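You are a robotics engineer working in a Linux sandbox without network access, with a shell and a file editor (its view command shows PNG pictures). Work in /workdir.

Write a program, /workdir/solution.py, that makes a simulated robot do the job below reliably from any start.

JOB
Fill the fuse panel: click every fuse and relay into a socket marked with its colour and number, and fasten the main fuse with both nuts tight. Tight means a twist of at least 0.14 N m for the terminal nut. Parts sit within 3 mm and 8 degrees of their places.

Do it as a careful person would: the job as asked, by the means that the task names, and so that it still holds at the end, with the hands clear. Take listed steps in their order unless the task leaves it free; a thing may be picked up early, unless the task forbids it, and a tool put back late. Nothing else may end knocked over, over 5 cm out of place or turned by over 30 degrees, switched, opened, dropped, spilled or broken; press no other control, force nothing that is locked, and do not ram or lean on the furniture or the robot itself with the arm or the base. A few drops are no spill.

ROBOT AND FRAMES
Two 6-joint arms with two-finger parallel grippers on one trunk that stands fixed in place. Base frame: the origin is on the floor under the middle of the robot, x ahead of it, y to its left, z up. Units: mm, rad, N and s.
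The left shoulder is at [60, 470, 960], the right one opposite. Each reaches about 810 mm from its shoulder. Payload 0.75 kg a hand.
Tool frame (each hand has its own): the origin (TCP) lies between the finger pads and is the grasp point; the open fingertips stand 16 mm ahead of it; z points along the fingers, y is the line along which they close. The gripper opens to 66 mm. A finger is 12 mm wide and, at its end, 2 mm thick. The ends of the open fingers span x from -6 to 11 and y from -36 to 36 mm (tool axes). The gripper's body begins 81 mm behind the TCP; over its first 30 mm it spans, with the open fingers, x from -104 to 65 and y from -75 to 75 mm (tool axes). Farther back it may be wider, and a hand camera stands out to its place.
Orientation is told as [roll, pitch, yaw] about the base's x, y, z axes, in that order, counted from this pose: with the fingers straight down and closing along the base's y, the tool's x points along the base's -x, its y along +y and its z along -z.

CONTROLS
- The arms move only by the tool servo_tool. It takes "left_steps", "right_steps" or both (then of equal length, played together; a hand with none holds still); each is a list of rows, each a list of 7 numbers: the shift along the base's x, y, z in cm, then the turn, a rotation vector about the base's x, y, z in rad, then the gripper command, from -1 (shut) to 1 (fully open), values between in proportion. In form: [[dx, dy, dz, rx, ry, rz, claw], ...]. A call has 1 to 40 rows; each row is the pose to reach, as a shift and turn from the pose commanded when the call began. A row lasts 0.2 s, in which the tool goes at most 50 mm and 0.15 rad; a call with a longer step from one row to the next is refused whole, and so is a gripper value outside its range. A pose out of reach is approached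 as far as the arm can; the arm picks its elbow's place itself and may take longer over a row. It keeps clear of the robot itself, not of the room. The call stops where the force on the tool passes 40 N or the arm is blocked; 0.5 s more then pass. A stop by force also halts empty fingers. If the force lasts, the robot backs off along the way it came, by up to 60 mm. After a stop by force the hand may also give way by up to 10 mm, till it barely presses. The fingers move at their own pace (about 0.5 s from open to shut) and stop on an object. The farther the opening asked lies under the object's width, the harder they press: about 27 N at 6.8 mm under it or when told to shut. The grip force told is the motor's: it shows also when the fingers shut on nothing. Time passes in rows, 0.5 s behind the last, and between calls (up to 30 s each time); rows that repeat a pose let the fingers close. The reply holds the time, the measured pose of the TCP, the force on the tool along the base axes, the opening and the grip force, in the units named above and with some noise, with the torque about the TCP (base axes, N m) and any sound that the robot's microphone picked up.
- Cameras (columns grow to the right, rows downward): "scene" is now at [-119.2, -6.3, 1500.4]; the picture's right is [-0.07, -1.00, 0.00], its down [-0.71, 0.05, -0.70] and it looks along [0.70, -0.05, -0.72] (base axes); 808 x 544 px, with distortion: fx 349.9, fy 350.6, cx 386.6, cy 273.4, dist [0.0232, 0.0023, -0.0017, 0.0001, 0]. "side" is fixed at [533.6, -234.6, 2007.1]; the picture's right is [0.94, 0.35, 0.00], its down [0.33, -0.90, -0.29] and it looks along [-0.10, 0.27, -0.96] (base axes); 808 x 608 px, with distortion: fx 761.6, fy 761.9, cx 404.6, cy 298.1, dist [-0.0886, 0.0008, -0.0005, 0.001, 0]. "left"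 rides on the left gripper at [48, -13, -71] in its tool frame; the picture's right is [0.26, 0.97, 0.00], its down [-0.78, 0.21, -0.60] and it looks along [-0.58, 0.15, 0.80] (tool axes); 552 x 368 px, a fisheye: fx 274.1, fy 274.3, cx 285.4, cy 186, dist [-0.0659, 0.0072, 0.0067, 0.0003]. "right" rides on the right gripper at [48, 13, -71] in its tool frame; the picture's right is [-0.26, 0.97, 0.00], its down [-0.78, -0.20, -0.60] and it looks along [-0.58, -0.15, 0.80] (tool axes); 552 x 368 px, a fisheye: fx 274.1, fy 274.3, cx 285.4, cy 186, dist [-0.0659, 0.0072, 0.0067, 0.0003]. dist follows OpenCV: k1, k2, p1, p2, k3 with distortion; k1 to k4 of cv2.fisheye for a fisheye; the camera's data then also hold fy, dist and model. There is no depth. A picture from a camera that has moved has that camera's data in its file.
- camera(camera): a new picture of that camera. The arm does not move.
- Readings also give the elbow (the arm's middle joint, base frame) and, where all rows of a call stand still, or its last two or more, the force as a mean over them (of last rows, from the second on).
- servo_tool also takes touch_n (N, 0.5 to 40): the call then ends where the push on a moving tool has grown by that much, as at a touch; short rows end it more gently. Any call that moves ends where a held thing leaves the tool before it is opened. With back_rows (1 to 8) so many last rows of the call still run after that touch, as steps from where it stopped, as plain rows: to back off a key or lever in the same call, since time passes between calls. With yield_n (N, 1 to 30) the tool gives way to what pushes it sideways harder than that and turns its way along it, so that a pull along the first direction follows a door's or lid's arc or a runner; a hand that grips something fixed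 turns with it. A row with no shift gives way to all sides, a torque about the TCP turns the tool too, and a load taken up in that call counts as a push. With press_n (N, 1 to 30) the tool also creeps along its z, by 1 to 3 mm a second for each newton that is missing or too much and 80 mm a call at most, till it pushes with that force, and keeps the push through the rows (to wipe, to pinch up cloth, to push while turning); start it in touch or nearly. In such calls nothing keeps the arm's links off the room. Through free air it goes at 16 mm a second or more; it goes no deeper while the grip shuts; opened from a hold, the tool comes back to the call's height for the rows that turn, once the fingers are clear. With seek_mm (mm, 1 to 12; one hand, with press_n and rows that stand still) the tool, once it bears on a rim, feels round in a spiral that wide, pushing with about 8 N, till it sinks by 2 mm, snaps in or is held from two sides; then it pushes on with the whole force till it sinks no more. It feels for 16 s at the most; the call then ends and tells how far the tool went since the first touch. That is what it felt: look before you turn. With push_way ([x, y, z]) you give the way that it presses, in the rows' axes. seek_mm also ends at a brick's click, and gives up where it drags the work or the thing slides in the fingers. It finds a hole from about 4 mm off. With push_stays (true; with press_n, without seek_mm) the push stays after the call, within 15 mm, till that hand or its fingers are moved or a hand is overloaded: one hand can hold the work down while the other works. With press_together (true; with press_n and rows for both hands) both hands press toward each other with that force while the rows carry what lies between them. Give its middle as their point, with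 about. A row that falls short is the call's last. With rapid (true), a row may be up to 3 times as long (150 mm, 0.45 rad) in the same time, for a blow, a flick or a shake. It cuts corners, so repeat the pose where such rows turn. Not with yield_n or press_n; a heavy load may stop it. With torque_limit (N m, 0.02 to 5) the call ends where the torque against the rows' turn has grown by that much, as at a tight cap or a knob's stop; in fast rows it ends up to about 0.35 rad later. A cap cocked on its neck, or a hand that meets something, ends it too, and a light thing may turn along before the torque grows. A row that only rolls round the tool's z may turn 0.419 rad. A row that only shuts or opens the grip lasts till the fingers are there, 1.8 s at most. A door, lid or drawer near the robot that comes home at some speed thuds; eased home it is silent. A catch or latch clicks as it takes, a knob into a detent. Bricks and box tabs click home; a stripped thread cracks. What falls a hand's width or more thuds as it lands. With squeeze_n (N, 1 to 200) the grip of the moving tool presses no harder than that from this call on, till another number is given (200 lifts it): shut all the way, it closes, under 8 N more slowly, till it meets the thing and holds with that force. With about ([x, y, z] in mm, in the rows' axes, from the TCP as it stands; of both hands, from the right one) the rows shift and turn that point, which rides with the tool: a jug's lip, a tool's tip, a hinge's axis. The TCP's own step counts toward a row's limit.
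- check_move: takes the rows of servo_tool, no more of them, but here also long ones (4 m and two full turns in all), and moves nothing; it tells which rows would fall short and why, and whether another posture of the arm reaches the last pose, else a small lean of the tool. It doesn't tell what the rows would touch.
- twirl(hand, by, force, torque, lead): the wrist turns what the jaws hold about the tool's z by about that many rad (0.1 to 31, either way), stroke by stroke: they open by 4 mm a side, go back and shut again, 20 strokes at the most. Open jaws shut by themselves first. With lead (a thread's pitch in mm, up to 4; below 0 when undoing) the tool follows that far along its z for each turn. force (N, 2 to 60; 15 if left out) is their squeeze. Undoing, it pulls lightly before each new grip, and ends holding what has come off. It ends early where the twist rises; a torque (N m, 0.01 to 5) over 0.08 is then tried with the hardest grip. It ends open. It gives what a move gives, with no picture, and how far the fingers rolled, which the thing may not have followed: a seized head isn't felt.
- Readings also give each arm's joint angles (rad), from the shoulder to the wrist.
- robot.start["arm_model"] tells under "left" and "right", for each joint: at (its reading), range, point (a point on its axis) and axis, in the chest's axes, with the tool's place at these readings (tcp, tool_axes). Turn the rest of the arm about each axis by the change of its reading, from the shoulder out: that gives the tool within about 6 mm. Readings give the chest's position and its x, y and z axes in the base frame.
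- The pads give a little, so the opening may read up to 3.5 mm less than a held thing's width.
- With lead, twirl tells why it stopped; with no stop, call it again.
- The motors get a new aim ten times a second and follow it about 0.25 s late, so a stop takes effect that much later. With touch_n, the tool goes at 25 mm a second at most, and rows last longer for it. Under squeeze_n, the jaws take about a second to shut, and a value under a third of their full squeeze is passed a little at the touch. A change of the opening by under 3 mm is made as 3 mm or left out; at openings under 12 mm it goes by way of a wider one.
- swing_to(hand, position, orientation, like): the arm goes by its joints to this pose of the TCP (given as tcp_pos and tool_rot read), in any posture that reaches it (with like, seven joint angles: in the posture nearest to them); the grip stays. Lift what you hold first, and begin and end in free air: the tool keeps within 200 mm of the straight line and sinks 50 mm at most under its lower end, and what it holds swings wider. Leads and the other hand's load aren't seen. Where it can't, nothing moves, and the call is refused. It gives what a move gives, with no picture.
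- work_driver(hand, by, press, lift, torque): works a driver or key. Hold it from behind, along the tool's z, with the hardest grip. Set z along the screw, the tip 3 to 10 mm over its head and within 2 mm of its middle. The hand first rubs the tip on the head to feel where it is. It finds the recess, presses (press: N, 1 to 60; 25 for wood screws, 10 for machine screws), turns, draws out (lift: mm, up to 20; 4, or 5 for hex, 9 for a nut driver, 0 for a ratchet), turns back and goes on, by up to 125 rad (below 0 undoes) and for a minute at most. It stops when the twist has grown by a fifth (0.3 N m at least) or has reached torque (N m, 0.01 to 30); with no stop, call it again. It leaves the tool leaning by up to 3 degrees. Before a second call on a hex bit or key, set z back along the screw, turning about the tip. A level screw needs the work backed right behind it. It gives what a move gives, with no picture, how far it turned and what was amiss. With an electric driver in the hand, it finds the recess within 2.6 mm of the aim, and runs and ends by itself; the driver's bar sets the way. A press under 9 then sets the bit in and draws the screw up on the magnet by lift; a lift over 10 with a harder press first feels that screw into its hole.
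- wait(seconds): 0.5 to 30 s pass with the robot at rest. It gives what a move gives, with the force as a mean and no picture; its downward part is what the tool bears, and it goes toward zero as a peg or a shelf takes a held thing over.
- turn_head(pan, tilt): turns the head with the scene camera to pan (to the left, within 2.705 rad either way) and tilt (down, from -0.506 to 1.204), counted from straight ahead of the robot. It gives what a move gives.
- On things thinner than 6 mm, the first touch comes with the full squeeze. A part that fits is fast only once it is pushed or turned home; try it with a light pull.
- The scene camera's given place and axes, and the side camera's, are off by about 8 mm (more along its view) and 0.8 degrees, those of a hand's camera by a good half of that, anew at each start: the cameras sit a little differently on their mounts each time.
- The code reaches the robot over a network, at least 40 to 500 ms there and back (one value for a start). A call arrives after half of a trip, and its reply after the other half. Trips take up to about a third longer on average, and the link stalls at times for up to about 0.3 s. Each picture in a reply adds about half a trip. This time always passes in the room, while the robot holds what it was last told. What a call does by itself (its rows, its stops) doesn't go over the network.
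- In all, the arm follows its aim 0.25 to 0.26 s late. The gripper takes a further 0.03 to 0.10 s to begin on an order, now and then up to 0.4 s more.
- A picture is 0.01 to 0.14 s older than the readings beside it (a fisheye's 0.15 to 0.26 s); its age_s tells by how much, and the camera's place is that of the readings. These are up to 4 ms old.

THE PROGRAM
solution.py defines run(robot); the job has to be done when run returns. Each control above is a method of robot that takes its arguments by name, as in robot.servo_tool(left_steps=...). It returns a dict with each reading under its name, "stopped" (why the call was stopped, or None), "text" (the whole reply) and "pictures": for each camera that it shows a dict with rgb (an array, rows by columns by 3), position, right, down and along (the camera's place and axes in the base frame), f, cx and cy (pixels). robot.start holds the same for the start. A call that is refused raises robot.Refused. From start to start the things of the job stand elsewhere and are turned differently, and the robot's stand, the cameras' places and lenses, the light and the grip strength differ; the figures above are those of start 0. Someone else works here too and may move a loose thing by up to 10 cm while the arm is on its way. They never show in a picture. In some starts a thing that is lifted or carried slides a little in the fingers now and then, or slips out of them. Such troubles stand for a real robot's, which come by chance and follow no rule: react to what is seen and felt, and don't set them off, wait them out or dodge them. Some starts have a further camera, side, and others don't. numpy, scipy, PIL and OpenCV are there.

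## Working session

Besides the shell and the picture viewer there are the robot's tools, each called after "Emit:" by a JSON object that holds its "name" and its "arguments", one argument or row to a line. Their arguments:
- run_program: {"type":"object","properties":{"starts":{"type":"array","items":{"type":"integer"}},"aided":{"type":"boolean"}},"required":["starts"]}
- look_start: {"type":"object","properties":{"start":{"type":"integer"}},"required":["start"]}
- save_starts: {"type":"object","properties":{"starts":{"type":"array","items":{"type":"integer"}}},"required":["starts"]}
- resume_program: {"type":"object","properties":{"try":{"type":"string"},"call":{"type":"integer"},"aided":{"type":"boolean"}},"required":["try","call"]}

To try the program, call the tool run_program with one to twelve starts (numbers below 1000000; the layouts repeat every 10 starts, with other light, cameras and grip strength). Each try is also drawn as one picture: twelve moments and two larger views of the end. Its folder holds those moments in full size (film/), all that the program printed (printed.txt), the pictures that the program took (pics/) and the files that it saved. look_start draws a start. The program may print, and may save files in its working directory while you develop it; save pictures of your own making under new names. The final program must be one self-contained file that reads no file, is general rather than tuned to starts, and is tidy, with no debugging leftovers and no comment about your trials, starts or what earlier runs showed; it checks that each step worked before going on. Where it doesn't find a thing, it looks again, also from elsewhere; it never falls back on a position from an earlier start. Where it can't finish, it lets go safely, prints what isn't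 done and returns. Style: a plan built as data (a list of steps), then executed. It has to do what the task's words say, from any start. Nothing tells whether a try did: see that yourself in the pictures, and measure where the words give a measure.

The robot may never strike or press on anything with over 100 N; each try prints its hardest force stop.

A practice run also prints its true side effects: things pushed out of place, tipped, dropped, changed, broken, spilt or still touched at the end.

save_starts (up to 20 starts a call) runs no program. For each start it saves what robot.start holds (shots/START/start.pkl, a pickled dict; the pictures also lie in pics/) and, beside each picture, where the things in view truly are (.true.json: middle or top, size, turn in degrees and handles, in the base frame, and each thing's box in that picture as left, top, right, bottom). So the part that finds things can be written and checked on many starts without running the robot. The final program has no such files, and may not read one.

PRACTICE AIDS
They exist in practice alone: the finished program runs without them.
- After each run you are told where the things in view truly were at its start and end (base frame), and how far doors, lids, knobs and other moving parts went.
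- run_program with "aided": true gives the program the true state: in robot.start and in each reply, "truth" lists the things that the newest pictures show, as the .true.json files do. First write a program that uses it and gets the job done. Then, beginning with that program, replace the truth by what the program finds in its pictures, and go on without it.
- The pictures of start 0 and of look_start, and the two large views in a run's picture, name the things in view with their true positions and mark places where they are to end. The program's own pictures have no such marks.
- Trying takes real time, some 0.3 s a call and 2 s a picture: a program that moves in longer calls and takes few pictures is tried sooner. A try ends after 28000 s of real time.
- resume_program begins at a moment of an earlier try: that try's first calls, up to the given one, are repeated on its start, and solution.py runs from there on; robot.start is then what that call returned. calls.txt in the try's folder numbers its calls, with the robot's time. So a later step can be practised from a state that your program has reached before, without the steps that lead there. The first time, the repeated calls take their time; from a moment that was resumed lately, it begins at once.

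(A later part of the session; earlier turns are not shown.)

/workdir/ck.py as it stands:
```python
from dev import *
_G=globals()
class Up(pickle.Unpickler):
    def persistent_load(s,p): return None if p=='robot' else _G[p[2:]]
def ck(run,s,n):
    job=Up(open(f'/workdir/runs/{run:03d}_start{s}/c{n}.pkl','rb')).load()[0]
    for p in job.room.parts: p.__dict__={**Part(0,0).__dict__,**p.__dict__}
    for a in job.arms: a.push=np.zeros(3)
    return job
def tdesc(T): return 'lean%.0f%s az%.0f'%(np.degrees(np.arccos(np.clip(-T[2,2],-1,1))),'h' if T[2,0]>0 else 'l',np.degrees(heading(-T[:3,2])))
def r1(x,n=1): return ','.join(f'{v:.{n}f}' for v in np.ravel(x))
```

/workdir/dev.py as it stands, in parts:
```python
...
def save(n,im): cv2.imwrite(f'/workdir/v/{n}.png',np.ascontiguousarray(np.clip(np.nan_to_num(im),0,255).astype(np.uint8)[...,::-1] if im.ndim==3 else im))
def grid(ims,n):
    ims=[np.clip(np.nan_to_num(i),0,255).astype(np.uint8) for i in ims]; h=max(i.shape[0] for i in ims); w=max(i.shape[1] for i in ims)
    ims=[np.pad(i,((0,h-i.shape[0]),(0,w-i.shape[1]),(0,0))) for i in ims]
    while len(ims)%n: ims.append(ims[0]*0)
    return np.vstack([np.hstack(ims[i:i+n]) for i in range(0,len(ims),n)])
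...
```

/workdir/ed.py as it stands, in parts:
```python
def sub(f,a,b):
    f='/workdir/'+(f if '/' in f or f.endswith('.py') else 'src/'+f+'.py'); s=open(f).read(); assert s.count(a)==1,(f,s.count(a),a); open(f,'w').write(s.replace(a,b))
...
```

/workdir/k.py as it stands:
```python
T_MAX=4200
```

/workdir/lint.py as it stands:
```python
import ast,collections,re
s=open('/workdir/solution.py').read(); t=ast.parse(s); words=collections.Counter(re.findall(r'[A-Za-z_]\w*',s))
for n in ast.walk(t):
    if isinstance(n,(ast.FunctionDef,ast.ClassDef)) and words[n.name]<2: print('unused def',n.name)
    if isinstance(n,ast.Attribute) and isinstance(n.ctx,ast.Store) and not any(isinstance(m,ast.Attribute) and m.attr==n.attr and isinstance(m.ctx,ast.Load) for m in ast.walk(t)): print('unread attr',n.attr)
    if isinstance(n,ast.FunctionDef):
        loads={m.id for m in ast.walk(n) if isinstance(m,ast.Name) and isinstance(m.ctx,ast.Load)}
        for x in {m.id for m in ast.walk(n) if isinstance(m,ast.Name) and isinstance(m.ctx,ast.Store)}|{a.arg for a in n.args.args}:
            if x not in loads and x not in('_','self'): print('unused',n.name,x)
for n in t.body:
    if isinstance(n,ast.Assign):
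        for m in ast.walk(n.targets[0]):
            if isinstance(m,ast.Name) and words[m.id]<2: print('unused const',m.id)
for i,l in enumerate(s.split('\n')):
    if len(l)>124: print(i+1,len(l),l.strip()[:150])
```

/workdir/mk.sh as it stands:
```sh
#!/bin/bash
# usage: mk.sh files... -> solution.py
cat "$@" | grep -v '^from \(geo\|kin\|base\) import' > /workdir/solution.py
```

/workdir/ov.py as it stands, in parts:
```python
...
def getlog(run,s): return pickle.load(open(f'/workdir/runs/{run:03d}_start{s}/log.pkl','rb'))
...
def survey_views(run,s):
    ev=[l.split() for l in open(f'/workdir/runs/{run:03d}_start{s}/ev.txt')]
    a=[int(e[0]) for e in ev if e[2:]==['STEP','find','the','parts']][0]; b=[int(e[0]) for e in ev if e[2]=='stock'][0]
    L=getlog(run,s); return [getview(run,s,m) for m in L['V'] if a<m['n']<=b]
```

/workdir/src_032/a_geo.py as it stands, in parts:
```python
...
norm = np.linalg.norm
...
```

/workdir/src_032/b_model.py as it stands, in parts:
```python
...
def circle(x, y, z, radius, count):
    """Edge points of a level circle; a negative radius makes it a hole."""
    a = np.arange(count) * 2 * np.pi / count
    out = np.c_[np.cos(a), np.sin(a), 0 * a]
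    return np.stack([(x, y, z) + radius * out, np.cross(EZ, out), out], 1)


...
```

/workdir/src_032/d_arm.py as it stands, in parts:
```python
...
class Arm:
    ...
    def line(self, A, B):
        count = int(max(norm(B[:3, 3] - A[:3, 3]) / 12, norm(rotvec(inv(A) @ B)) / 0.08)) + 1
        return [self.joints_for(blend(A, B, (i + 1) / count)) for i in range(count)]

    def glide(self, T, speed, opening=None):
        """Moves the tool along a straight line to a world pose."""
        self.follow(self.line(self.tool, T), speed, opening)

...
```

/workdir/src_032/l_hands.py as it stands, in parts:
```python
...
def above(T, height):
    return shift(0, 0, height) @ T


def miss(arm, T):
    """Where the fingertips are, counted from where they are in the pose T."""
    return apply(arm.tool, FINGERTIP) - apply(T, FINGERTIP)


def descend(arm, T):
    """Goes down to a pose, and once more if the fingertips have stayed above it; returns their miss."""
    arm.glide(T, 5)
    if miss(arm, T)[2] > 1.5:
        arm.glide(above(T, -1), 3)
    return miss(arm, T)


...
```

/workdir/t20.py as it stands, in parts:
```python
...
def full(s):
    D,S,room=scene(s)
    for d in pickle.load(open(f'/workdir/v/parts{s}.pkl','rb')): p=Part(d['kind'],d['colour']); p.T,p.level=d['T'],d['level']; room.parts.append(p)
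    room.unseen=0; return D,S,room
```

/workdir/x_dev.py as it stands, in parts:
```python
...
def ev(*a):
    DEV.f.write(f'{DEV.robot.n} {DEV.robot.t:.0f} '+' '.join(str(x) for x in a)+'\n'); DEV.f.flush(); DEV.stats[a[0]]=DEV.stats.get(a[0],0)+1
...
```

```bash
cd /workdir && cat sm.py; python3 sm.py 31 | cut -c1-200 | head -70; python3 lint.py; ./mk.sh src/*.py x_dev.py k.py; df -h . | tail -1
```

```text
import sys,glob,collections,re
AB={'TROUBLE':'T','LIFTOFF':'L','FIND':'F','TRACKFAIL':'t','DRAG':'D','ASIDE':'A','HOVERFAIL':'H','RECHECK':'R','rebase':'b','STOP':'S','FAILED':'X','CRASH':'CRASH','pick':'p','press':'i'}
def short(t):
    t=' '.join(t); m=re.match(r'click a (\w)\w+ into socket (\d+)',t)
    return m.group(1)+m.group(2) if m else {'put':'main','fas':'nut'+t[-1],'cle':'end','cal':'cal','fin':'find','rea':'lab','ins':'insp'}.get(t[:3],t[:6])
for d in sorted(glob.glob(f'/workdir/runs/{int(sys.argv[1]):03d}_start*')):
    try: E=[l.split() for l in open(d+'/ev.txt')]
    except Exception: print(d[-8:],'no log'); continue
    E=[e for e in E if len(e)>2 and e[0].isdigit()]; st=[i for i,e in enumerate(E) if e[2]=='STEP']+[len(E)-1]; out=[]
    for a,b in zip(st,st[1:]):
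        c=collections.Counter(AB[e[2]] for e in E[a:b+1] if e[2] in AB); name=short(E[a][3:]); dt=float(E[b][1])-float(E[a][1])
        odd={k:v for k,v in c.items() if k not in'pi' or v>2}
        if odd: out.append(f"{name}@{E[a][0]}:{dt:.0f}s "+''.join(f'{k}{v if v>1 else ""}' for k,v in c.items()))
    print(d.split('_start')[1],f'[{E[-1][1]}s]',' | '.join(out))
47 [2759s] b8@167:76s pi3L | b5@256:54s p2tFi2 | b4@282:78s p3Ti2 | r14@489:88s p3Ti | c12@566:104s p2i2L | c11@608:90s p3tFi | c10@649:126s Ftp3Ti | nut1@760:372s piSTX | nut2@935:606s p2Ti | nut1@12
53 [3043s] b3@268:61s p2t2Fi2 | b2@294:277s F6D6t6TX | b1@413:97s p3STFti2 | r14@546:97s p3Ti2 | c11@657:90s p3Ti | b2@769:79s F2D2t2TX | b2@807:80s F2D2tTX
58 [2455s] b6@163:145s F2Dp2i2 | r17@343:55s pi2L | main@572:61s p2tFi | nut1@597:563s p2T2iSX
unused _look x
unused _pf x
unused _pf arm
unused _look2 arm
unused _look2 x
unused _fit T
unused _fit x
unused _sw r
unused _st lo
unused _st fe
unused _st g
unused run Job
unused def __getattr__
unused def persistent_id
unused persistent_id s
unused def persistent_load
unused persistent_load s
unused const wrap
unused const M6
2390 141 DEV.f.write(f'{DEV.robot.n} {DEV.robot.t:.0f} '+' '.join(str(x) for x in a)+'\n'); DEV.f.flush(); DEV.stats[a[0]]=DEV.stats.get(a[0],0)+1
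2393 142 def tdesc(T): return 'lean%.0f%s az%.0f'%(np.degrees(np.arccos(np.clip(-T[2,2],-1,1))),'h' if T[2,0]>0 else 'l',np.degrees(heading(-T[:3,2])))
2415 210 v.n,v.h,v.fits=DEV.robot.n,arm.side,[]; DEV.V.append(v.__dict__ and {'n':v.n}); v.meta=DEV.V[-1]; v.meta.update(h=v.h,q=v.q,opening=v.opening,neutral=
2420 166 def _look2(v,x,job,arm): v.meta.update(T=v.T,tool=v.tool,pf=v.pf,placed=v.placed,parts=[(p.kind,p.colour,p.T) for p in job.room.parts if p.T is not No
2427 277 wrapm(Eyes,'track',pre=lambda j,p,*a:p.T,post=lambda r,T,j,p,vs,*a:(len(vs)==1 or not r) and ev('track' if r else 'TRACKFAIL',p.name,f'{DEV.last[1].go
2429 240 wrapm(Hands,'gauge',pre=lambda j,p,*a:p.H,post=lambda v,H,j,p,*a:ev('gauge',p.name,'%d/%d'%(DEV.held.good,DEV.held.seen),'d%.1f'%DEV.held.X[2,3],'n%d'
2430 214 wrapm(Hands,'pick',pre=lambda j,p,l:ev('pick',p.name,l.arm.side,l.width,r1(p.middle,0),tdesc(l.source@l.G),'sl%.0f'%l.arm.slack(l.source@l.G),'->',r1(
2437 156 wrapm(None,'plan_drag',post=lambda r,x,room,a,p,o:ev('dragplan',round(r[0],1),*(() if r[1] is None else (tdesc(r[1]),r1(r[2],0),o,'sl%.0f'%a.slack(r[1
2438 127 wrapm(None,'plan_strokes',post=lambda r,x,*a:ev('strokes',r[0].side,tdesc(r[1]),len(r[2]),r[3],r1(np.degrees(r[2][[0,-1]]),0)))
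2440 142 wrapm(Eyes,'find',pre=lambda j,p,n,**k:ev('FIND',p.name,r1(n,0)),post=lambda r,x,j,p,n,**k:ev('found',r1(p.middle,0),r1(p.T[2,:3],2),p.level))
2444 205 wrapm(None,'detect',pre=lambda *a,**k:setattr(DEV,'m',[]),post=lambda r,x,p,*a,**k:ev('detect' if r else 'undetected',p.name,r1(sorted(DEV.m)[::-1][:3
2445 197 wrapm(Eyes,'take_stock',post=lambda r,x,j,*a:ev('stock',len(j.views),[r1(h.T[:2,3],0)+'@%.0f'%np.degrees(heading(h.T[:3,0])) for h in j.room.holders],
2446 529 wrapm(Job,'press',pre=lambda j,p,g,*a,**k:r6(shift(-g[:3,3])@p.arm.tool@p.H@pose(g[:3,:3].T)),post=lambda r,x,j,p,g,*a,**k:ev('press',p.name,tdesc(p.a
2447 240 wrapm(Arm,'grip',post=lambda r,x,a,o:o==0 and a.load is None and not(DEV.view.fits and DEV.view.fits[-1][0]=='nut' and DEV.view.fits[-1][1][2,3]>3) an
2449 140 if end==1: DEV.sw=(x,miss(w.arm,w.tools()[-1]),w.arm.opening,np.dot(w.arm.reply[w.arm.side+"_moment"],w.arm.read[:3,2])/w.arm.read[2,2])
2452 199 ev('stroke','z%.1f'%w.nut.home[2,3],'%d/%d'%f[-1][2:] if f else '-','tw%.2f'%tw,'op',op,'start',r1(x),'end',r1(e),'lead',r1(w.leads,0),'p%d/%d'%DEV.vi
2483 253 import resource; print(resource.getrusage(0).ru_maxrss//1024,'MB',len(DEV.done),'steps',round(DEV.robot.t),'s',round(_time.time()-t),'real',{k:v for k
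/dev/vda        252G  6.1G   76G   8% /
```

```bash
cd /workdir && for s in 47 53 58; do grep -B4 -A7 "do not get down" runs/031_start$s/ev.txt | grep -v "detect\|stock" | cut -c1-150; echo ======; done | head -110
```

```text
489 1085 STEP click a relay into socket 14
489 1085 pick black relay right 22 63,-221,1 lean27h az-173 sl59 -> -16,-105,12 lean27h az-105 
492 1095 track black relay 53/64 0.1,-0.0,0.3 1.0,1.0,-0.5 
494 1097 track black relay 61/64 0.1,-0.3,-0.1 -0.1,-0.1,-0.0 
495 1099 TROUBLE the fingers do not get down to the black relay
495 1099 BACKOFF op 40.0
497 1102 pick black relay right 22 63,-221,1 lean27h az-171 sl59 -> -16,-105,12 lean27h az-105 
499 1103 track black relay 64/79 0.5,-2.2,0.6 -5.3,-1.4,-0.0 panel 31/48 0.2,1.2,-0.0
501 1106 track black relay 55/64 -0.2,0.3,-0.5 0.3,0.2,-0.0 
504 1110 grip op 21.1 F 29.2 63.4,-221.4,3.9
506 1112 gauge black relay 49/60 d-0.2 n1 0.7,0.1,0.3 0.2,-0.0,-0.1 op 21.1 panel 32/37 -0.1,0.9,-0.2
506 1112 put black relay -16,-105,12 lean27h az-105
--
665 1483 found 121,-267,-11 -0.00,-0.00,1.00 True
665 1483 pick yellow cartridge right 12 121,-267,-11 lean27h az-174 sl47 -> -16,-105,0 lean27h az-105 
668 1496 track yellow cartridge 39/42 -0.2,-0.4,-0.1 -0.0,-0.0,-0.6 
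670 1498 track yellow cartridge 36/38 -0.2,-0.1,0.0 -0.0,0.0,0.8 
671 1500 TROUBLE the fingers do not get down to the yellow cartridge
671 1500 BACKOFF op 30.0
673 1503 pick yellow cartridge right 12 121,-268,-12 lean27h az-174 sl48 -> -16,-105,0 lean27h az-105 
675 1504 track yellow cartridge 41/42 0.2,-0.1,0.5 -0.0,-0.0,-1.1 
677 1506 track yellow cartridge 36/36 -0.1,0.1,-0.8 -0.0,-0.0,0.5 
680 1511 grip op 11.1 F 28.6 120.4,-268.6,-3.1
682 1513 gauge yellow cartridge 32/34 d-1.1 n1 0.7,0.1,-0.3 0.0,0.0,-0.1 op 11.1 
682 1513 put yellow cartridge -16,-105,0 lean27h az-105
--
935 2073 STEP fasten nut 2
935 2073 pick brass nut right 20 165,-185,-0 lean42h az-134 sl19 -> 5,-98,13 lean42h az-105 last
938 2083 track brass nut 35/44 -0.9,-1.1,-1.3 0.1,-0.0,4.8 
940 2085 track brass nut 35/44 -0.0,-0.2,-0.5 -0.0,-0.0,0.0 
942 2089 TROUBLE the fingers do not get down to the brass nut
942 2089 BACKOFF op 37.5
944 2092 pick brass nut right 20 164,-186,-2 lean42h az-159 sl19 -> 5,-98,13 lean42h az-105 last
947 2104 track brass nut 35/44 0.3,0.1,-0.9 0.0,0.0,0.4 
949 2106 track brass nut 31/44 0.3,0.3,-0.5 0.1,-0.0,0.0 
952 2111 grip op 18.6 F 28.9 166.7,-184.6,-2.6
954 2113 gauge brass nut 28/38 d-4.2 n1 2.3,-0.0,-1.7 0.0,0.3,0.0 op 18.6 
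958 2125 gauge brass nut 32/37 d-0.3 n1 -0.1,-0.1,-0.1 -0.0,-0.4,-0.0 op 18.6 panel 165/165 -0.7,-0.1,-0.2
======
546 1303 STEP click a relay into socket 14
546 1303 pick black relay right 26 -28,-238,1 lean15h az-93 sl50 -> -109,-105,-18 lean15h az-165 
549 1313 track black relay 49/60 -0.5,-0.1,0.1 0.1,0.0,-0.2 
551 1315 track black relay 63/82 0.5,0.3,0.6 0.3,-0.1,0.2 
552 1318 TROUBLE the fingers do not get down to the black relay
552 1318 BACKOFF op 44.0
554 1321 pick black relay right 26 -28,-238,1 lean15h az-93 sl51 -> -109,-105,-18 lean15h az-165 
556 1322 track black relay 67/82 -0.4,-0.0,-0.4 0.1,0.4,-0.1 
558 1324 track black relay 69/82 -0.0,0.0,0.1 0.2,0.2,-0.2 
560 1328 grip op 24.9 F 28.5 -28.8,-238.4,2.5
562 1330 gauge black relay 60/73 d-0.0 n1 -0.0,0.0,-0.0 -0.0,-0.2,0.0 op 24.9 
562 1330 put black relay -109,-105,-18 lean15h az-165
--
657 1561 STEP click a cartridge into socket 11
657 1561 pick green cartridge right 15 -82,-235,-12 lean18h az-94 sl81 -> -109,-75,-30 lean18h az-165 
660 1572 track green cartridge 36/46 -0.8,-1.0,0.9 -0.0,0.1,-1.0 
662 1573 track green cartridge 34/46 -0.1,0.2,0.4 0.0,0.0,0.3 
663 1576 TROUBLE the fingers do not get down to the green cartridge
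663 1576 BACKOFF op 32.8
665 1579 pick green cartridge right 15 -83,-236,-11 lean18h az-94 sl82 -> -109,-75,-30 lean18h az-165 
667 1580 track green cartridge 37/45 0.2,-0.0,0.8 -0.0,0.0,0.3 
669 1582 track green cartridge 35/45 -0.2,0.2,-0.3 0.0,0.0,0.4 
671 1586 grip op 14.0 F 28.0 -83.5,-236.5,-4.7
673 1588 gauge green cartridge 39/42 d0.4 n1 0.2,0.1,0.3 -0.0,0.3,-0.1 op 14.0 
673 1588 put green cartridge -109,-75,-30 lean18h az-165
======
597 1322 STEP fasten nut 1
597 1322 pick brass nut right 20 114,-239,-1 lean45h az-106 sl40 -> 5,-48,13 lean45h az-105 last
600 1330 track brass nut 37/51 -0.8,1.5,-0.6 0.0,0.0,0.1 
602 1332 track brass nut 40/54 -0.3,0.1,-0.4 -0.0,-0.1,-0.0 
603 1334 TROUBLE the fingers do not get down to the brass nut
603 1334 BACKOFF op 37.8
605 1337 pick brass nut right 20 113,-237,-2 lean45h az-106 sl40 -> 5,-48,13 lean45h az-105 last
607 1338 track brass nut 42/51 0.2,0.4,-1.2 -0.0,-0.0,0.0 
609 1340 track brass nut 44/53 -0.4,0.7,-1.0 -0.0,0.1,-0.0 
612 1344 grip op 18.5 F 33.3 114.2,-233.6,-4.1
614 1347 gauge brass nut 36/44 d-3.6 n1 1.2,0.1,-1.5 0.0,0.0,0.0 op 18.5 
617 1352 gauge brass nut 38/44 d-0.6 n1 0.0,-0.2,-0.1 -0.1,-0.1,-0.1 op 18.5 panel 168/168 -0.1,-0.1,0.2
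======
```

```bash
cd /workdir && python3 - <<'E'
from ed import *
sub('src/l_hands.py','''    """Goes down to a pose, and once more if the fingertips have stayed above it; returns their miss."""
    arm.glide(T, 5)
    if miss(arm, T)[2] > 1.5:
        arm.glide(above(T, -1), 3)
''','''    """Goes down to a pose, and once more if the fingertips have stayed above or beside it; returns their miss."""
    arm.glide(T, 5)
    if miss(arm, T)[2] > 1.5:
        arm.glide(above(T, -1), 3)
    elif norm(miss(arm, T)) > 3:
        arm.glide(T, 3)
''')
E
./mk.sh src/*.py && python3 lint.py; cat > k.py <<'E'
T_MAX=5200
E
./mk.sh src/*.py x_dev.py k.py; python3 t31.py 3 | tail -3; rm -rf src_033; cp -r src src_033
```

```text
Nut 1 is down, and holds against 0.20 N m.
Nut 2 is down, and holds against 0.21 N m.
224 MB 26 steps 1822 s 34 real {'press': 20, 'FIND': 2, 'DRAG': 1}
```

Emit:
{"name": "run_program", "arguments": {
  "starts": [63,62,64,66,69]
}}

```text
start 63: the program ran to its end; ended at 3253 s after 1677 calls; force stops 2, the hardest at 40 N; side effects: none; picture: runs/033_start63/film.png
truly, at the start (base frame, mm): main fuse middle [545.0, 200.0, 826.0], turned -15.0 degrees; green blade fuse middle [544.0, 320.0, 804.0], turned 163.0 degrees; yellow blade fuse middle [456.0, 181.0, 804.0], turned -27.0 degrees; blue blade fuse middle [500.0, 318.0, 804.0], turned -25.0 degrees; orange blade fuse middle [458.0, 110.0, 804.0], turned 118.0 degrees; yellow blade fuse middle [702.0, 108.0, 804.0], turned -55.0 degrees; red blade fuse middle [553.0, 411.0, 804.0], turned -49.0 degrees; green blade fuse middle [646.0, 382.0, 804.0], turned -88.0 degrees; orange blade fuse middle [589.0, 331.0, 804.0], turned -46.0 degrees; pink cartridge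 fuse middle [553.0, -159.0, 819.0], turned -93.0 degrees; yellow cartridge fuse middle [602.0, -257.0, 819.0], turned -93.0 degrees; green cartridge fuse middle [497.0, -204.0, 819.0], turned -93.0 degrees; pink cartridge fuse middle [548.0, -255.0, 819.0], turned -93.0 degrees; red cartridge fuse middle [607.0, -161.0, 819.0], turned -93.0 degrees; black relay middle [494.0, -252.0, 825.0], turned -93.0 degrees; white relay middle [604.0, -209.0, 825.0], turned -93.0 degrees
truly, at the end (base frame, mm): main fuse middle [580.0, -42.0, 840.0], turned 89.0 degrees; green blade fuse middle [530.0, 138.0, 828.0], turned -91.0 degrees; yellow blade fuse middle [528.0, 22.0, 828.0], turned -91.0 degrees; blue blade fuse middle [529.0, 80.0, 829.0], turned -91.0 degrees; orange blade fuse middle [526.0, -65.0, 828.0], turned 89.0 degrees; yellow blade fuse middle [529.0, 109.0, 828.0], turned -91.0 degrees; red blade fuse middle [527.0, -7.0, 828.0], turned -91.0 degrees; green blade fuse middle [526.0, -36.0, 828.0], turned -91.0 degrees; orange blade fuse middle [528.0, 51.0, 829.0], turned -91.0 degrees; pink cartridge fuse middle [585.0, 139.0, 832.0], turned -92.0 degrees; yellow cartridge fuse middle [585.0, 111.0, 832.0], turned -91.0 degrees; green cartridge fuse middle [584.0, 82.0, 832.0], turned -91.0 degrees; pink cartridge fuse middle [583.0, 53.0, 832.0], turned -91.0 degrees; red cartridge fuse middle [583.0, 24.0, 832.0], turned -90.0 degrees; black relay middle [633.0, -47.0, 832.0], turned -91.0 degrees; white relay middle [635.0, 61.0, 832.0], turned -91.0 degrees
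Nut 1 is down, and holds against 0.25 N m.
Nut 2 is down, and holds against 0.20 N m.
307 MB 26 steps 3253 s 4139 real {'press': 36, 'TRACKFAIL': 3, 'FIND': 4, 'TROUBLE': 4, 'BACKOFF': 4, 'DRAG': 1, 'STOP': 2, 'LIFTOFF': 5, 'HOVERFAIL': 1, 'rebase': 1}

start 62: the program ran to its end; ended at 2607 s after 1257 calls; force stops 0; side effects: none; picture: runs/033_start62/film.png
truly, at the start (base frame, mm): main fuse middle [575.0, 271.0, 826.0], turned -113.0 degrees; green blade fuse middle [582.0, 379.0, 804.0], turned 13.0 degrees; yellow blade fuse middle [645.0, 203.0, 804.0], turned 95.0 degrees; blue blade fuse middle [493.0, 454.0, 804.0], turned 178.0 degrees; orange blade fuse middle [509.0, 400.0, 804.0], turned -147.0 degrees; yellow blade fuse middle [637.0, 438.0, 804.0], turned -42.0 degrees; red blade fuse middle [450.0, 373.0, 804.0], turned 5.0 degrees; green blade fuse middle [662.0, 327.0, 804.0], turned 114.0 degrees; orange blade fuse middle [659.0, 143.0, 804.0], turned 50.0 degrees; pink cartridge fuse middle [497.0, -101.0, 819.0], turned -78.0 degrees; yellow cartridge fuse middle [570.0, -184.0, 819.0], turned -78.0 degrees; green cartridge fuse middle [455.0, -160.0, 819.0], turned -78.0 degrees; pink cartridge fuse middle [517.0, -195.0, 819.0], turned -78.0 degrees; red cartridge fuse middle [550.0, -90.0, 819.0], turned -78.0 degrees; black relay middle [465.0, -206.0, 825.0], turned -78.0 degrees; white relay middle [560.0, -137.0, 825.0], turned -78.0 degrees
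truly, at the end (base frame, mm): main fuse middle [532.0, 7.0, 840.0], turned -91.0 degrees; green blade fuse middle [479.0, 12.0, 828.0], turned -90.0 degrees; yellow blade fuse middle [480.0, 70.0, 828.0], turned -90.0 degrees; blue blade fuse middle [480.0, 128.0, 828.0], turned -90.0 degrees; orange blade fuse middle [479.0, -17.0, 828.0], turned -92.0 degrees; yellow blade fuse middle [480.0, 157.0, 828.0], turned -90.0 degrees; red blade fuse middle [479.0, 41.0, 828.0], turned -90.0 degrees; green blade fuse middle [480.0, 186.0, 828.0], turned -90.0 degrees; orange blade fuse middle [480.0, 99.0, 828.0], turned -90.0 degrees; pink cartridge fuse middle [535.0, 101.0, 832.0], turned -91.0 degrees; yellow cartridge fuse middle [536.0, 159.0, 832.0], turned -90.0 degrees; green cartridge fuse middle [535.0, 130.0, 832.0], turned -89.0 degrees; pink cartridge fuse middle [536.0, 188.0, 832.0], turned -90.0 degrees; red cartridge fuse middle [535.0, 72.0, 832.0], turned -90.0 degrees; black relay middle [586.0, 3.0, 832.0], turned -91.0 degrees; white relay middle [587.0, 111.0, 831.0], turned -91.0 degrees
Nut 1 is down, and holds against 0.31 N m.
Nut 2 is down, and holds against 0.20 N m.
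403 MB 26 steps 2607 s 3019 real {'press': 26, 'LIFTOFF': 2, 'TROUBLE': 2, 'BACKOFF': 2}

start 64: the program ran to its end; ended at 2263 s after 1064 calls; force stops 0; side effects: none; picture: runs/033_start64/film.png
truly, at the start (base frame, mm): main fuse middle [568.0, 294.0, 826.0], turned 160.0 degrees; green blade fuse middle [609.0, 225.0, 804.0], turned -152.0 degrees; yellow blade fuse middle [627.0, 367.0, 804.0], turned -180.0 degrees; blue blade fuse middle [478.0, 451.0, 804.0], turned 49.0 degrees; orange blade fuse middle [591.0, 465.0, 804.0], turned -88.0 degrees; yellow blade fuse middle [607.0, 166.0, 804.0], turned 9.0 degrees; red blade fuse middle [427.0, 494.0, 804.0], turned 102.0 degrees; green blade fuse middle [360.0, 240.0, 804.0], turned 92.0 degrees; orange blade fuse middle [358.0, 400.0, 804.0], turned 75.0 degrees; pink cartridge fuse middle [474.0, -42.0, 819.0], turned -98.0 degrees; yellow cartridge fuse middle [514.0, -145.0, 819.0], turned -98.0 degrees; green cartridge fuse middle [413.0, -82.0, 819.0], turned -98.0 degrees; pink cartridge fuse middle [460.0, -137.0, 819.0], turned -98.0 degrees; red cartridge fuse middle [527.0, -50.0, 819.0], turned -98.0 degrees; black relay middle [407.0, -130.0, 825.0], turned -98.0 degrees; white relay middle [520.0, -98.0, 825.0], turned -98.0 degrees
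truly, at the end (base frame, mm): main fuse middle [484.0, 56.0, 840.0], turned 90.0 degrees; green blade fuse middle [431.0, 236.0, 828.0], turned -90.0 degrees; yellow blade fuse middle [430.0, 207.0, 828.0], turned -90.0 degrees; blue blade fuse middle [430.0, 178.0, 828.0], turned -90.0 degrees; orange blade fuse middle [430.0, 149.0, 828.0], turned -90.0 degrees; yellow blade fuse middle [430.0, 120.0, 828.0], turned -91.0 degrees; red blade fuse middle [430.0, 91.0, 828.0], turned -90.0 degrees; green blade fuse middle [430.0, 62.0, 828.0], turned -90.0 degrees; orange blade fuse middle [430.0, 33.0, 828.0], turned -90.0 degrees; pink cartridge fuse middle [485.0, 151.0, 832.0], turned -90.0 degrees; yellow cartridge fuse middle [486.0, 209.0, 832.0], turned -90.0 degrees; green cartridge fuse middle [486.0, 180.0, 832.0], turned -90.0 degrees; pink cartridge fuse middle [486.0, 238.0, 832.0], turned -90.0 degrees; red cartridge fuse middle [485.0, 122.0, 832.0], turned -90.0 degrees; black relay middle [538.0, 215.0, 831.0], turned -90.0 degrees; white relay middle [538.0, 161.0, 831.0], turned -91.0 degrees
Nut 1 is down, and holds against 0.17 N m.
Nut 2 is down, and holds against 0.28 N m.
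449 MB 26 steps 2263 s 2791 real {'press': 31, 'LIFTOFF': 2}

start 66: the program ran to its end; ended at 2322 s after 1138 calls; force stops 0; side effects: none; picture: runs/033_start66/film.png
truly, at the start (base frame, mm): main fuse middle [618.0, 217.0, 807.0], turned 75.0 degrees; green blade fuse middle [499.0, 421.0, 804.0], turned 162.0 degrees; yellow blade fuse middle [357.0, 292.0, 804.0], turned 136.0 degrees; blue blade fuse middle [578.0, 464.0, 804.0], turned -89.0 degrees; orange blade fuse middle [524.0, 475.0, 804.0], turned -14.0 degrees; yellow blade fuse middle [438.0, 420.0, 804.0], turned 57.0 degrees; red blade fuse middle [379.0, 488.0, 804.0], turned -95.0 degrees; green blade fuse middle [563.0, 420.0, 804.0], turned 165.0 degrees; orange blade fuse middle [359.0, 192.0, 804.0], turned -66.0 degrees; pink cartridge fuse middle [508.0, -53.0, 819.0], turned -82.0 degrees; yellow cartridge fuse middle [575.0, -140.0, 819.0], turned -82.0 degrees; green cartridge fuse middle [461.0, -108.0, 819.0], turned -82.0 degrees; pink cartridge fuse middle [521.0, -148.0, 819.0], turned -82.0 degrees; red cartridge fuse middle [561.0, -45.0, 819.0], turned -82.0 degrees; black relay middle [468.0, -155.0, 825.0], turned -82.0 degrees; white relay middle [568.0, -93.0, 825.0], turned -82.0 degrees
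truly, at the end (base frame, mm): main fuse middle [482.0, 57.0, 840.0], turned 90.0 degrees; green blade fuse middle [429.0, 62.0, 828.0], turned -90.0 degrees; yellow blade fuse middle [430.0, 207.0, 828.0], turned -90.0 degrees; blue blade fuse middle [430.0, 178.0, 828.0], turned -90.0 degrees; orange blade fuse middle [429.0, 33.0, 828.0], turned -90.0 degrees; yellow blade fuse middle [430.0, 120.0, 828.0], turned -90.0 degrees; red blade fuse middle [430.0, 91.0, 828.0], turned -90.0 degrees; green blade fuse middle [430.0, 236.0, 828.0], turned -90.0 degrees; orange blade fuse middle [430.0, 149.0, 828.0], turned -90.0 degrees; pink cartridge fuse middle [485.0, 151.0, 832.0], turned -90.0 degrees; yellow cartridge fuse middle [486.0, 209.0, 832.0], turned -90.0 degrees; green cartridge fuse middle [485.0, 180.0, 832.0], turned -90.0 degrees; pink cartridge fuse middle [486.0, 238.0, 832.0], turned -90.0 degrees; red cartridge fuse middle [485.0, 122.0, 832.0], turned -91.0 degrees; black relay middle [536.0, 53.0, 832.0], turned -91.0 degrees; white relay middle [537.0, 161.0, 832.0], turned -90.0 degrees
Nut 1 is down, and holds against 0.17 N m.
Nut 2 is down, and holds against 0.18 N m.
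470 MB 26 steps 2322 s 2855 real {'press': 29, 'TROUBLE': 3, 'BACKOFF': 3, 'TRACKFAIL': 1, 'FIND': 1}

start 69: the program ran to its end; ended at 2494 s after 1139 calls; force stops 0; side effects: none; picture: runs/033_start69/film.png
truly, at the start (base frame, mm): main fuse middle [514.0, 346.0, 826.0], turned 3.0 degrees; green blade fuse middle [485.0, 527.0, 804.0], turned -23.0 degrees; yellow blade fuse middle [609.0, 214.0, 804.0], turned 148.0 degrees; blue blade fuse middle [620.0, 404.0, 804.0], turned -65.0 degrees; orange blade fuse middle [598.0, 272.0, 804.0], turned -171.0 degrees; yellow blade fuse middle [348.0, 386.0, 804.0], turned -5.0 degrees; red blade fuse middle [384.0, 447.0, 804.0], turned -107.0 degrees; green blade fuse middle [488.0, 466.0, 804.0], turned 30.0 degrees; orange blade fuse middle [549.0, 435.0, 804.0], turned -161.0 degrees; pink cartridge fuse middle [493.0, -55.0, 819.0], turned -85.0 degrees; yellow cartridge fuse middle [555.0, -146.0, 819.0], turned -85.0 degrees; green cartridge fuse middle [443.0, -108.0, 819.0], turned -85.0 degrees; pink cartridge fuse middle [501.0, -151.0, 819.0], turned -85.0 degrees; red cartridge fuse middle [547.0, -50.0, 819.0], turned -85.0 degrees; black relay middle [448.0, -155.0, 825.0], turned -85.0 degrees; white relay middle [551.0, -98.0, 825.0], turned -85.0 degrees
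truly, at the end (base frame, mm): main fuse middle [481.0, 58.0, 840.0], turned 89.0 degrees; green blade fuse middle [430.0, 236.0, 828.0], turned -90.0 degrees; yellow blade fuse middle [430.0, 207.0, 828.0], turned -90.0 degrees; blue blade fuse middle [430.0, 178.0, 828.0], turned -90.0 degrees; orange blade fuse middle [430.0, 149.0, 828.0], turned -90.0 degrees; yellow blade fuse middle [429.0, 120.0, 828.0], turned -90.0 degrees; red blade fuse middle [429.0, 91.0, 828.0], turned -90.0 degrees; green blade fuse middle [429.0, 62.0, 828.0], turned -90.0 degrees; orange blade fuse middle [429.0, 33.0, 828.0], turned 90.0 degrees; pink cartridge fuse middle [485.0, 152.0, 832.0], turned -90.0 degrees; yellow cartridge fuse middle [485.0, 210.0, 832.0], turned -91.0 degrees; green cartridge fuse middle [485.0, 181.0, 832.0], turned -89.0 degrees; pink cartridge fuse middle [486.0, 239.0, 832.0], turned -90.0 degrees; red cartridge fuse middle [485.0, 123.0, 832.0], turned -90.0 degrees; black relay middle [536.0, 53.0, 832.0], turned 89.0 degrees; white relay middle [537.0, 161.0, 831.0], turned -90.0 degrees
Nut 1 is down, and holds against 0.25 N m.
Nut 2 is down, and holds against 0.31 N m.
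433 MB 26 steps 2494 s 2777 real {'press': 26, 'TRACKFAIL': 2, 'FIND': 1, 'TROUBLE': 1, 'BACKOFF': 1}
```

```bash
cd /workdir; python3 sm.py 33 | fold -w 220; python3 - <<'E'
import re,numpy as np
for s in (62,63,64,66,69):
    rows=[];
    for l in open(f'/workdir/runs/033_start{s}/ev.txt'):
        e=l.split()
        if e[2] in('strokes','FAILED') or e[2:4]==['STEP','clear']:
            if rows: print('   ',' '.join(rows)); rows=[]
            print(s,l.strip()[:150])
        if e[2]=='stroke':
            st=np.array(e[9].split(','),float); en=np.array(e[11].split(','),float)
            if 'roll' in e: rows.append('%s%s/%s/%s'%('o' if float(e[7])>25 else '',e[3][1:],e[5][2:],e[-1]))
E
```

```text
62 [2603s] r16@367:64s pi2L | c13@463:102s p2i2L | c12@507:93s p3Ti | nut1@670:535s p2Ti
63 [3248s] b6@179:80s p3t2Fi | b5@215:86s p3Ti2 | b2@319:174s F2Dp2i | b1@410:82s p3Ti2 | r17@451:98s p2i4SL | r16@497:211s p4i7L3SH | c13@651:97s p2i3L | c12@694:79s p3Ti2 | c11@737:90s p3Ti | main@850:104s p3tFi | nut2
@1366:493s pbi
64 [2258s] b4@206:59s pi3L | c9@507:104s p2i2L
66 [2318s] r14@393:90s p3Ti | c13@435:94s p3Ti | c11@497:57s p2tFi | c10@523:85s p3Ti
69 [2490s] b7@145:94s p3t2Fi2 | c13@462:95s p3Ti
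62 697 1656 strokes left lean39l az-0 10 31 132,80
    o12.6/0.08/0.15 o12.8/0.21/0.13 o12.9/0.14/0.10 7.5/0.06/0.22 7.2/0.16/0.24 7.2/0.35/0.35 7.1/0.45/0.45 7.1/0.43/0.47 7.0/0.38/0.38 7.0/0.44/0.38 7.1/0.32/0.45
62 984 2170 strokes right lean39l az-0 9 31 -84,-130
    o12.6/0.08/0.03 o12.8/0.05/0.15 o12.6/0.06/0.09 7.6/0.04/0.30 7.4/-0.04/0.26 7.4/0.09/0.23 6.8/0.06/0.30 6.8/-0.05/0.23 6.9/-0.01/0.37 6.9/0.08/0.29 6.8/0.09/0.32 6.8/0.05/0.17
62 1256 2603 STEP clear the hands away
63 914 2116 strokes left lean47l az-0 5 31 131,108
    o12.0/0.05/0.12 o12.1/0.14/0.09 o11.9/0.06/0.04 7.6/-0.10/0.30 7.6/-0.04/0.32 7.6/0.18/0.39 7.2/0.04/0.30 7.2/-0.05/0.26 7.2/-0.01/0.44 7.2/-0.04/0.39 7.7/0.26/0.45 6.9/0.21/0.34 6.9/0.18/0.25 6.9/0.11/0.30 6.5/-0.07/0.27 6.5/0.14/0.38 6.5/-0.01/0.38 6.5/-0.13/0.28 6.3/-0.09/0.35 6.3/0.04/0.34 6.3/0.23/0.21
63 1384 2800 strokes right lean47l az-0 8 31 -90,-130
    o12.6/0.08/0.08 o12.6/0.03/0.10 o12.6/0.21/0.11 7.5/-0.10/0.25 7.5/-0.02/0.26 7.2/-0.13/0.20 7.2/0.14/0.17 7.2/-0.08/0.34 6.8/-0.01/0.19 6.8/-0.05/0.30 6.8/0.09/0.23 6.7/-0.01/0.44 6.7/0.01/0.32
63 1676 3248 STEP clear the hands away
64 585 1407 strokes left lean27l az-0 12 31 127,64
    o12.7/0.11/0.09 o12.6/0.10/0.05 o12.7/0.15/0.13 7.6/0.07/0.23 7.3/0.13/0.21 7.3/-0.03/0.18 6.9/0.03/0.18 6.9/0.25/0.32 6.6/0.27/0.28 6.6/0.21/0.26
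64 815 1846 strokes right lean39l az-0 10 31 -78,-130
    o12.7/0.10/0.08 o12.6/0.11/0.05 o12.7/0.06/0.06 7.5/-0.11/0.27 7.1/-0.06/0.26 7.1/-0.01/0.20 6.9/-0.05/0.24 6.9/0.00/0.20 6.7/0.26/0.43 6.7/0.34/0.34 6.8/0.16/0.40
64 1063 2258 STEP clear the hands away
66 636 1467 strokes left lean27l az-0 12 31 126,63
    o12.7/0.12/0.12 o12.8/0.13/0.11 o12.9/0.12/0.11 7.4/0.12/0.19 6.9/0.09/0.15 6.9/0.20/0.28 6.9/0.37/0.27 6.9/0.32/0.23 6.9/0.26/0.28 6.9/0.21/0.29
66 876 1895 strokes left lean35l az-0 10 31 117,65
    o12.4/0.12/0.12 o12.7/0.10/0.10 o12.7/0.04/0.09 7.5/0.23/0.27 7.1/0.26/0.24 7.1/0.03/0.21 6.9/-0.15/0.16 6.9/0.04/0.19 6.7/0.24/0.27 6.7/0.17/0.19 6.6/-0.10/0.28 6.6/0.21/0.22 6.6/0.29/0.32
66 1137 2318 STEP clear the hands away
69 644 1564 strokes left lean27l az-0 12 31 126,63
    o12.7/0.10/0.00 o12.7/0.09/0.08 o12.7/0.11/0.08 7.4/0.03/0.21 7.0/0.03/0.18 7.0/0.17/0.33 6.7/0.25/0.26 6.7/0.23/0.33 6.7/0.32/0.34 6.7/0.33/0.27
69 885 2038 strokes left lean31l az-0 10 31 117,65
    o12.6/0.13/0.05 o12.5/0.04/0.05 o12.5/0.10/0.05 7.3/-0.06/0.28 7.2/-0.02/0.23 7.2/0.17/0.24 6.9/0.22/0.16 6.9/-0.01/0.10 6.5/-0.07/0.20 6.5/0.30/0.43 6.5/0.31/0.39 6.5/0.25/0.36
69 1138 2490 STEP clear the hands away
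```

View /workdir/runs/033_start63/film.png

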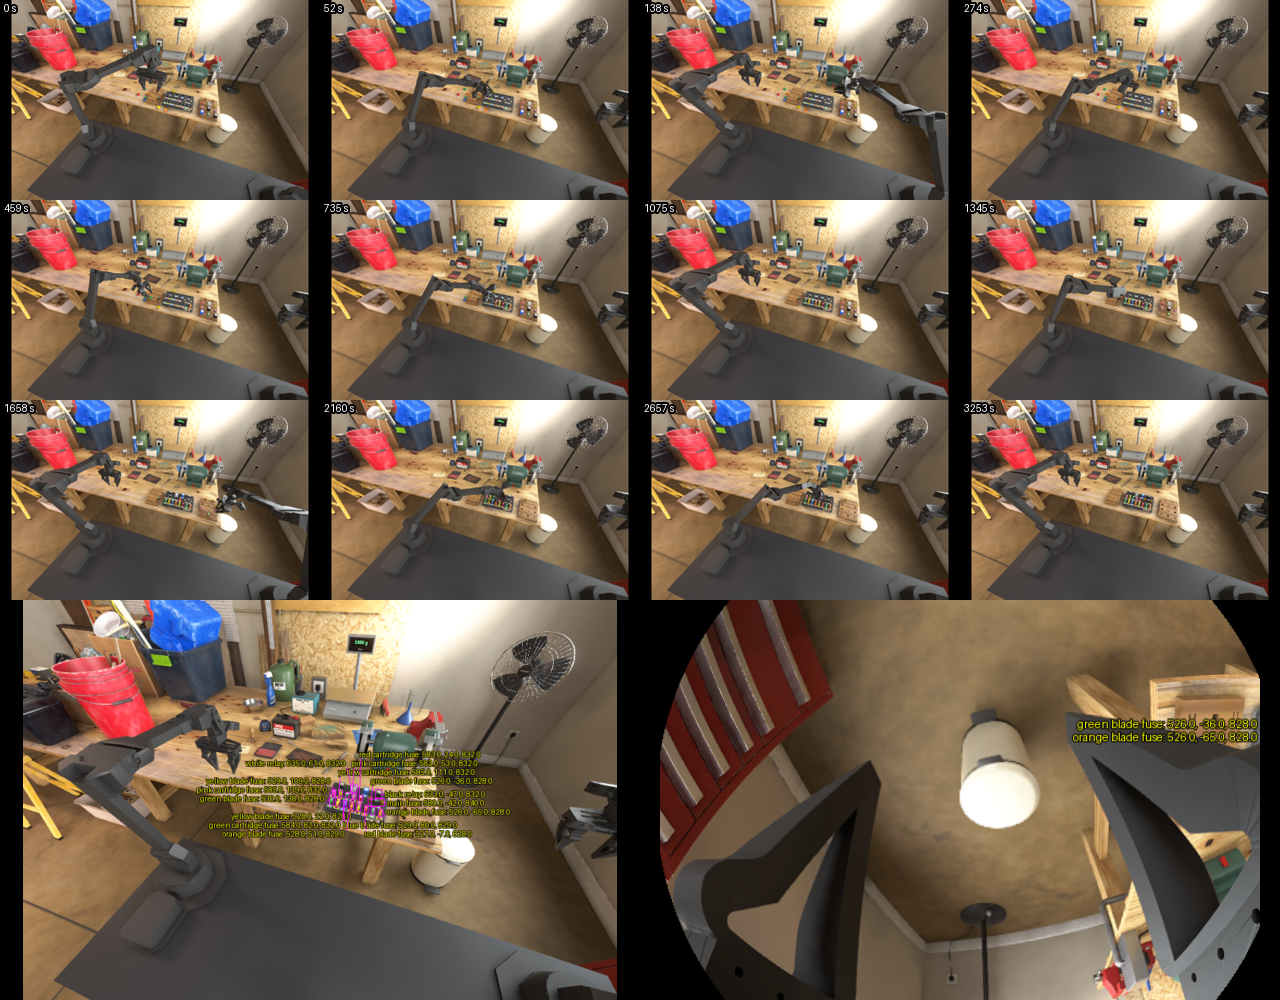

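```bash
cd /workdir && cat > t82.py <<'E'
from ck import *
from ov import getlog
import sys
W,H=520,300; ims=[]
for run,s in [(int(a.split(':')[0]),int(a.split(':')[1])) for a in sys.argv[1:]]:
    ev=[l.split() for l in open(f'runs/{run:03d}_start{s}/ev.txt')]; L=getlog(run,s)
    idx=[i for i,e in enumerate(ev) if e[2]=='strokes']+[len(ev)]
    for a,b in zip(idx,idx[1:]):
        st=[e for e in ev[a:b] if e[2]=='stroke']
        if len(st)<8: continue
        sink=(int(ev[a][6])-1)*.1/2/np.pi; ns=np.array([int(e[0]) for e in st]); turns=np.cumsum([float(e[7])<25 for e in st])*sink
        im=np.full((H,W,3),255,np.uint8); X=lambda t:int(20+t*(W-30)/9); Y=lambda z:int(H-10-(z-5.5)*(H-20)/8)
        for z in range(6,14): cv2.line(im,(0,Y(z)),(W,Y(z)),(220,220,220)); cv2.putText(im,str(z),(0,Y(z)),0,.35,(0,0,0))
        for t in range(10): cv2.line(im,(X(t),0),(X(t),H),(220,220,220))
        cv2.line(im,(X(0),Y(12.8)),(X(7),Y(5.8)),(0,200,0))
        for m in L['V']:
            if ns[0]-8<=m['n']<=ns[-1]:
                f=[f for f in m['fits'] if f[0]=='nut']
                if f and f[-1][2]>.42*f[-1][3] and m.get('placed'): k=np.searchsorted(ns,m['n']); cv2.circle(im,(X(turns[k]),Y(f[-1][1][2,3])),2,(255,0,0) if ns[k]-m['n']<=1 else (0,0,255),-1)
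        for e,t in zip(st,turns):
            cv2.circle(im,(X(t),Y(10+6*float(e[5][2:]))),2,(150,150,150),-1)
            if 'roll' in e: cv2.circle(im,(X(t),Y(10+6*float(e[-1]))),2,(0,0,0),-1)
        cv2.putText(im,f'{s} '+' '.join(ev[a][3:]),(150,15),0,.45,(0,0,0)); ims.append(im)
save('o',grid(ims,3))
E
python3 t82.py 33:62 33:63 33:64 33:66 33:69
```

```text
(no output)
```

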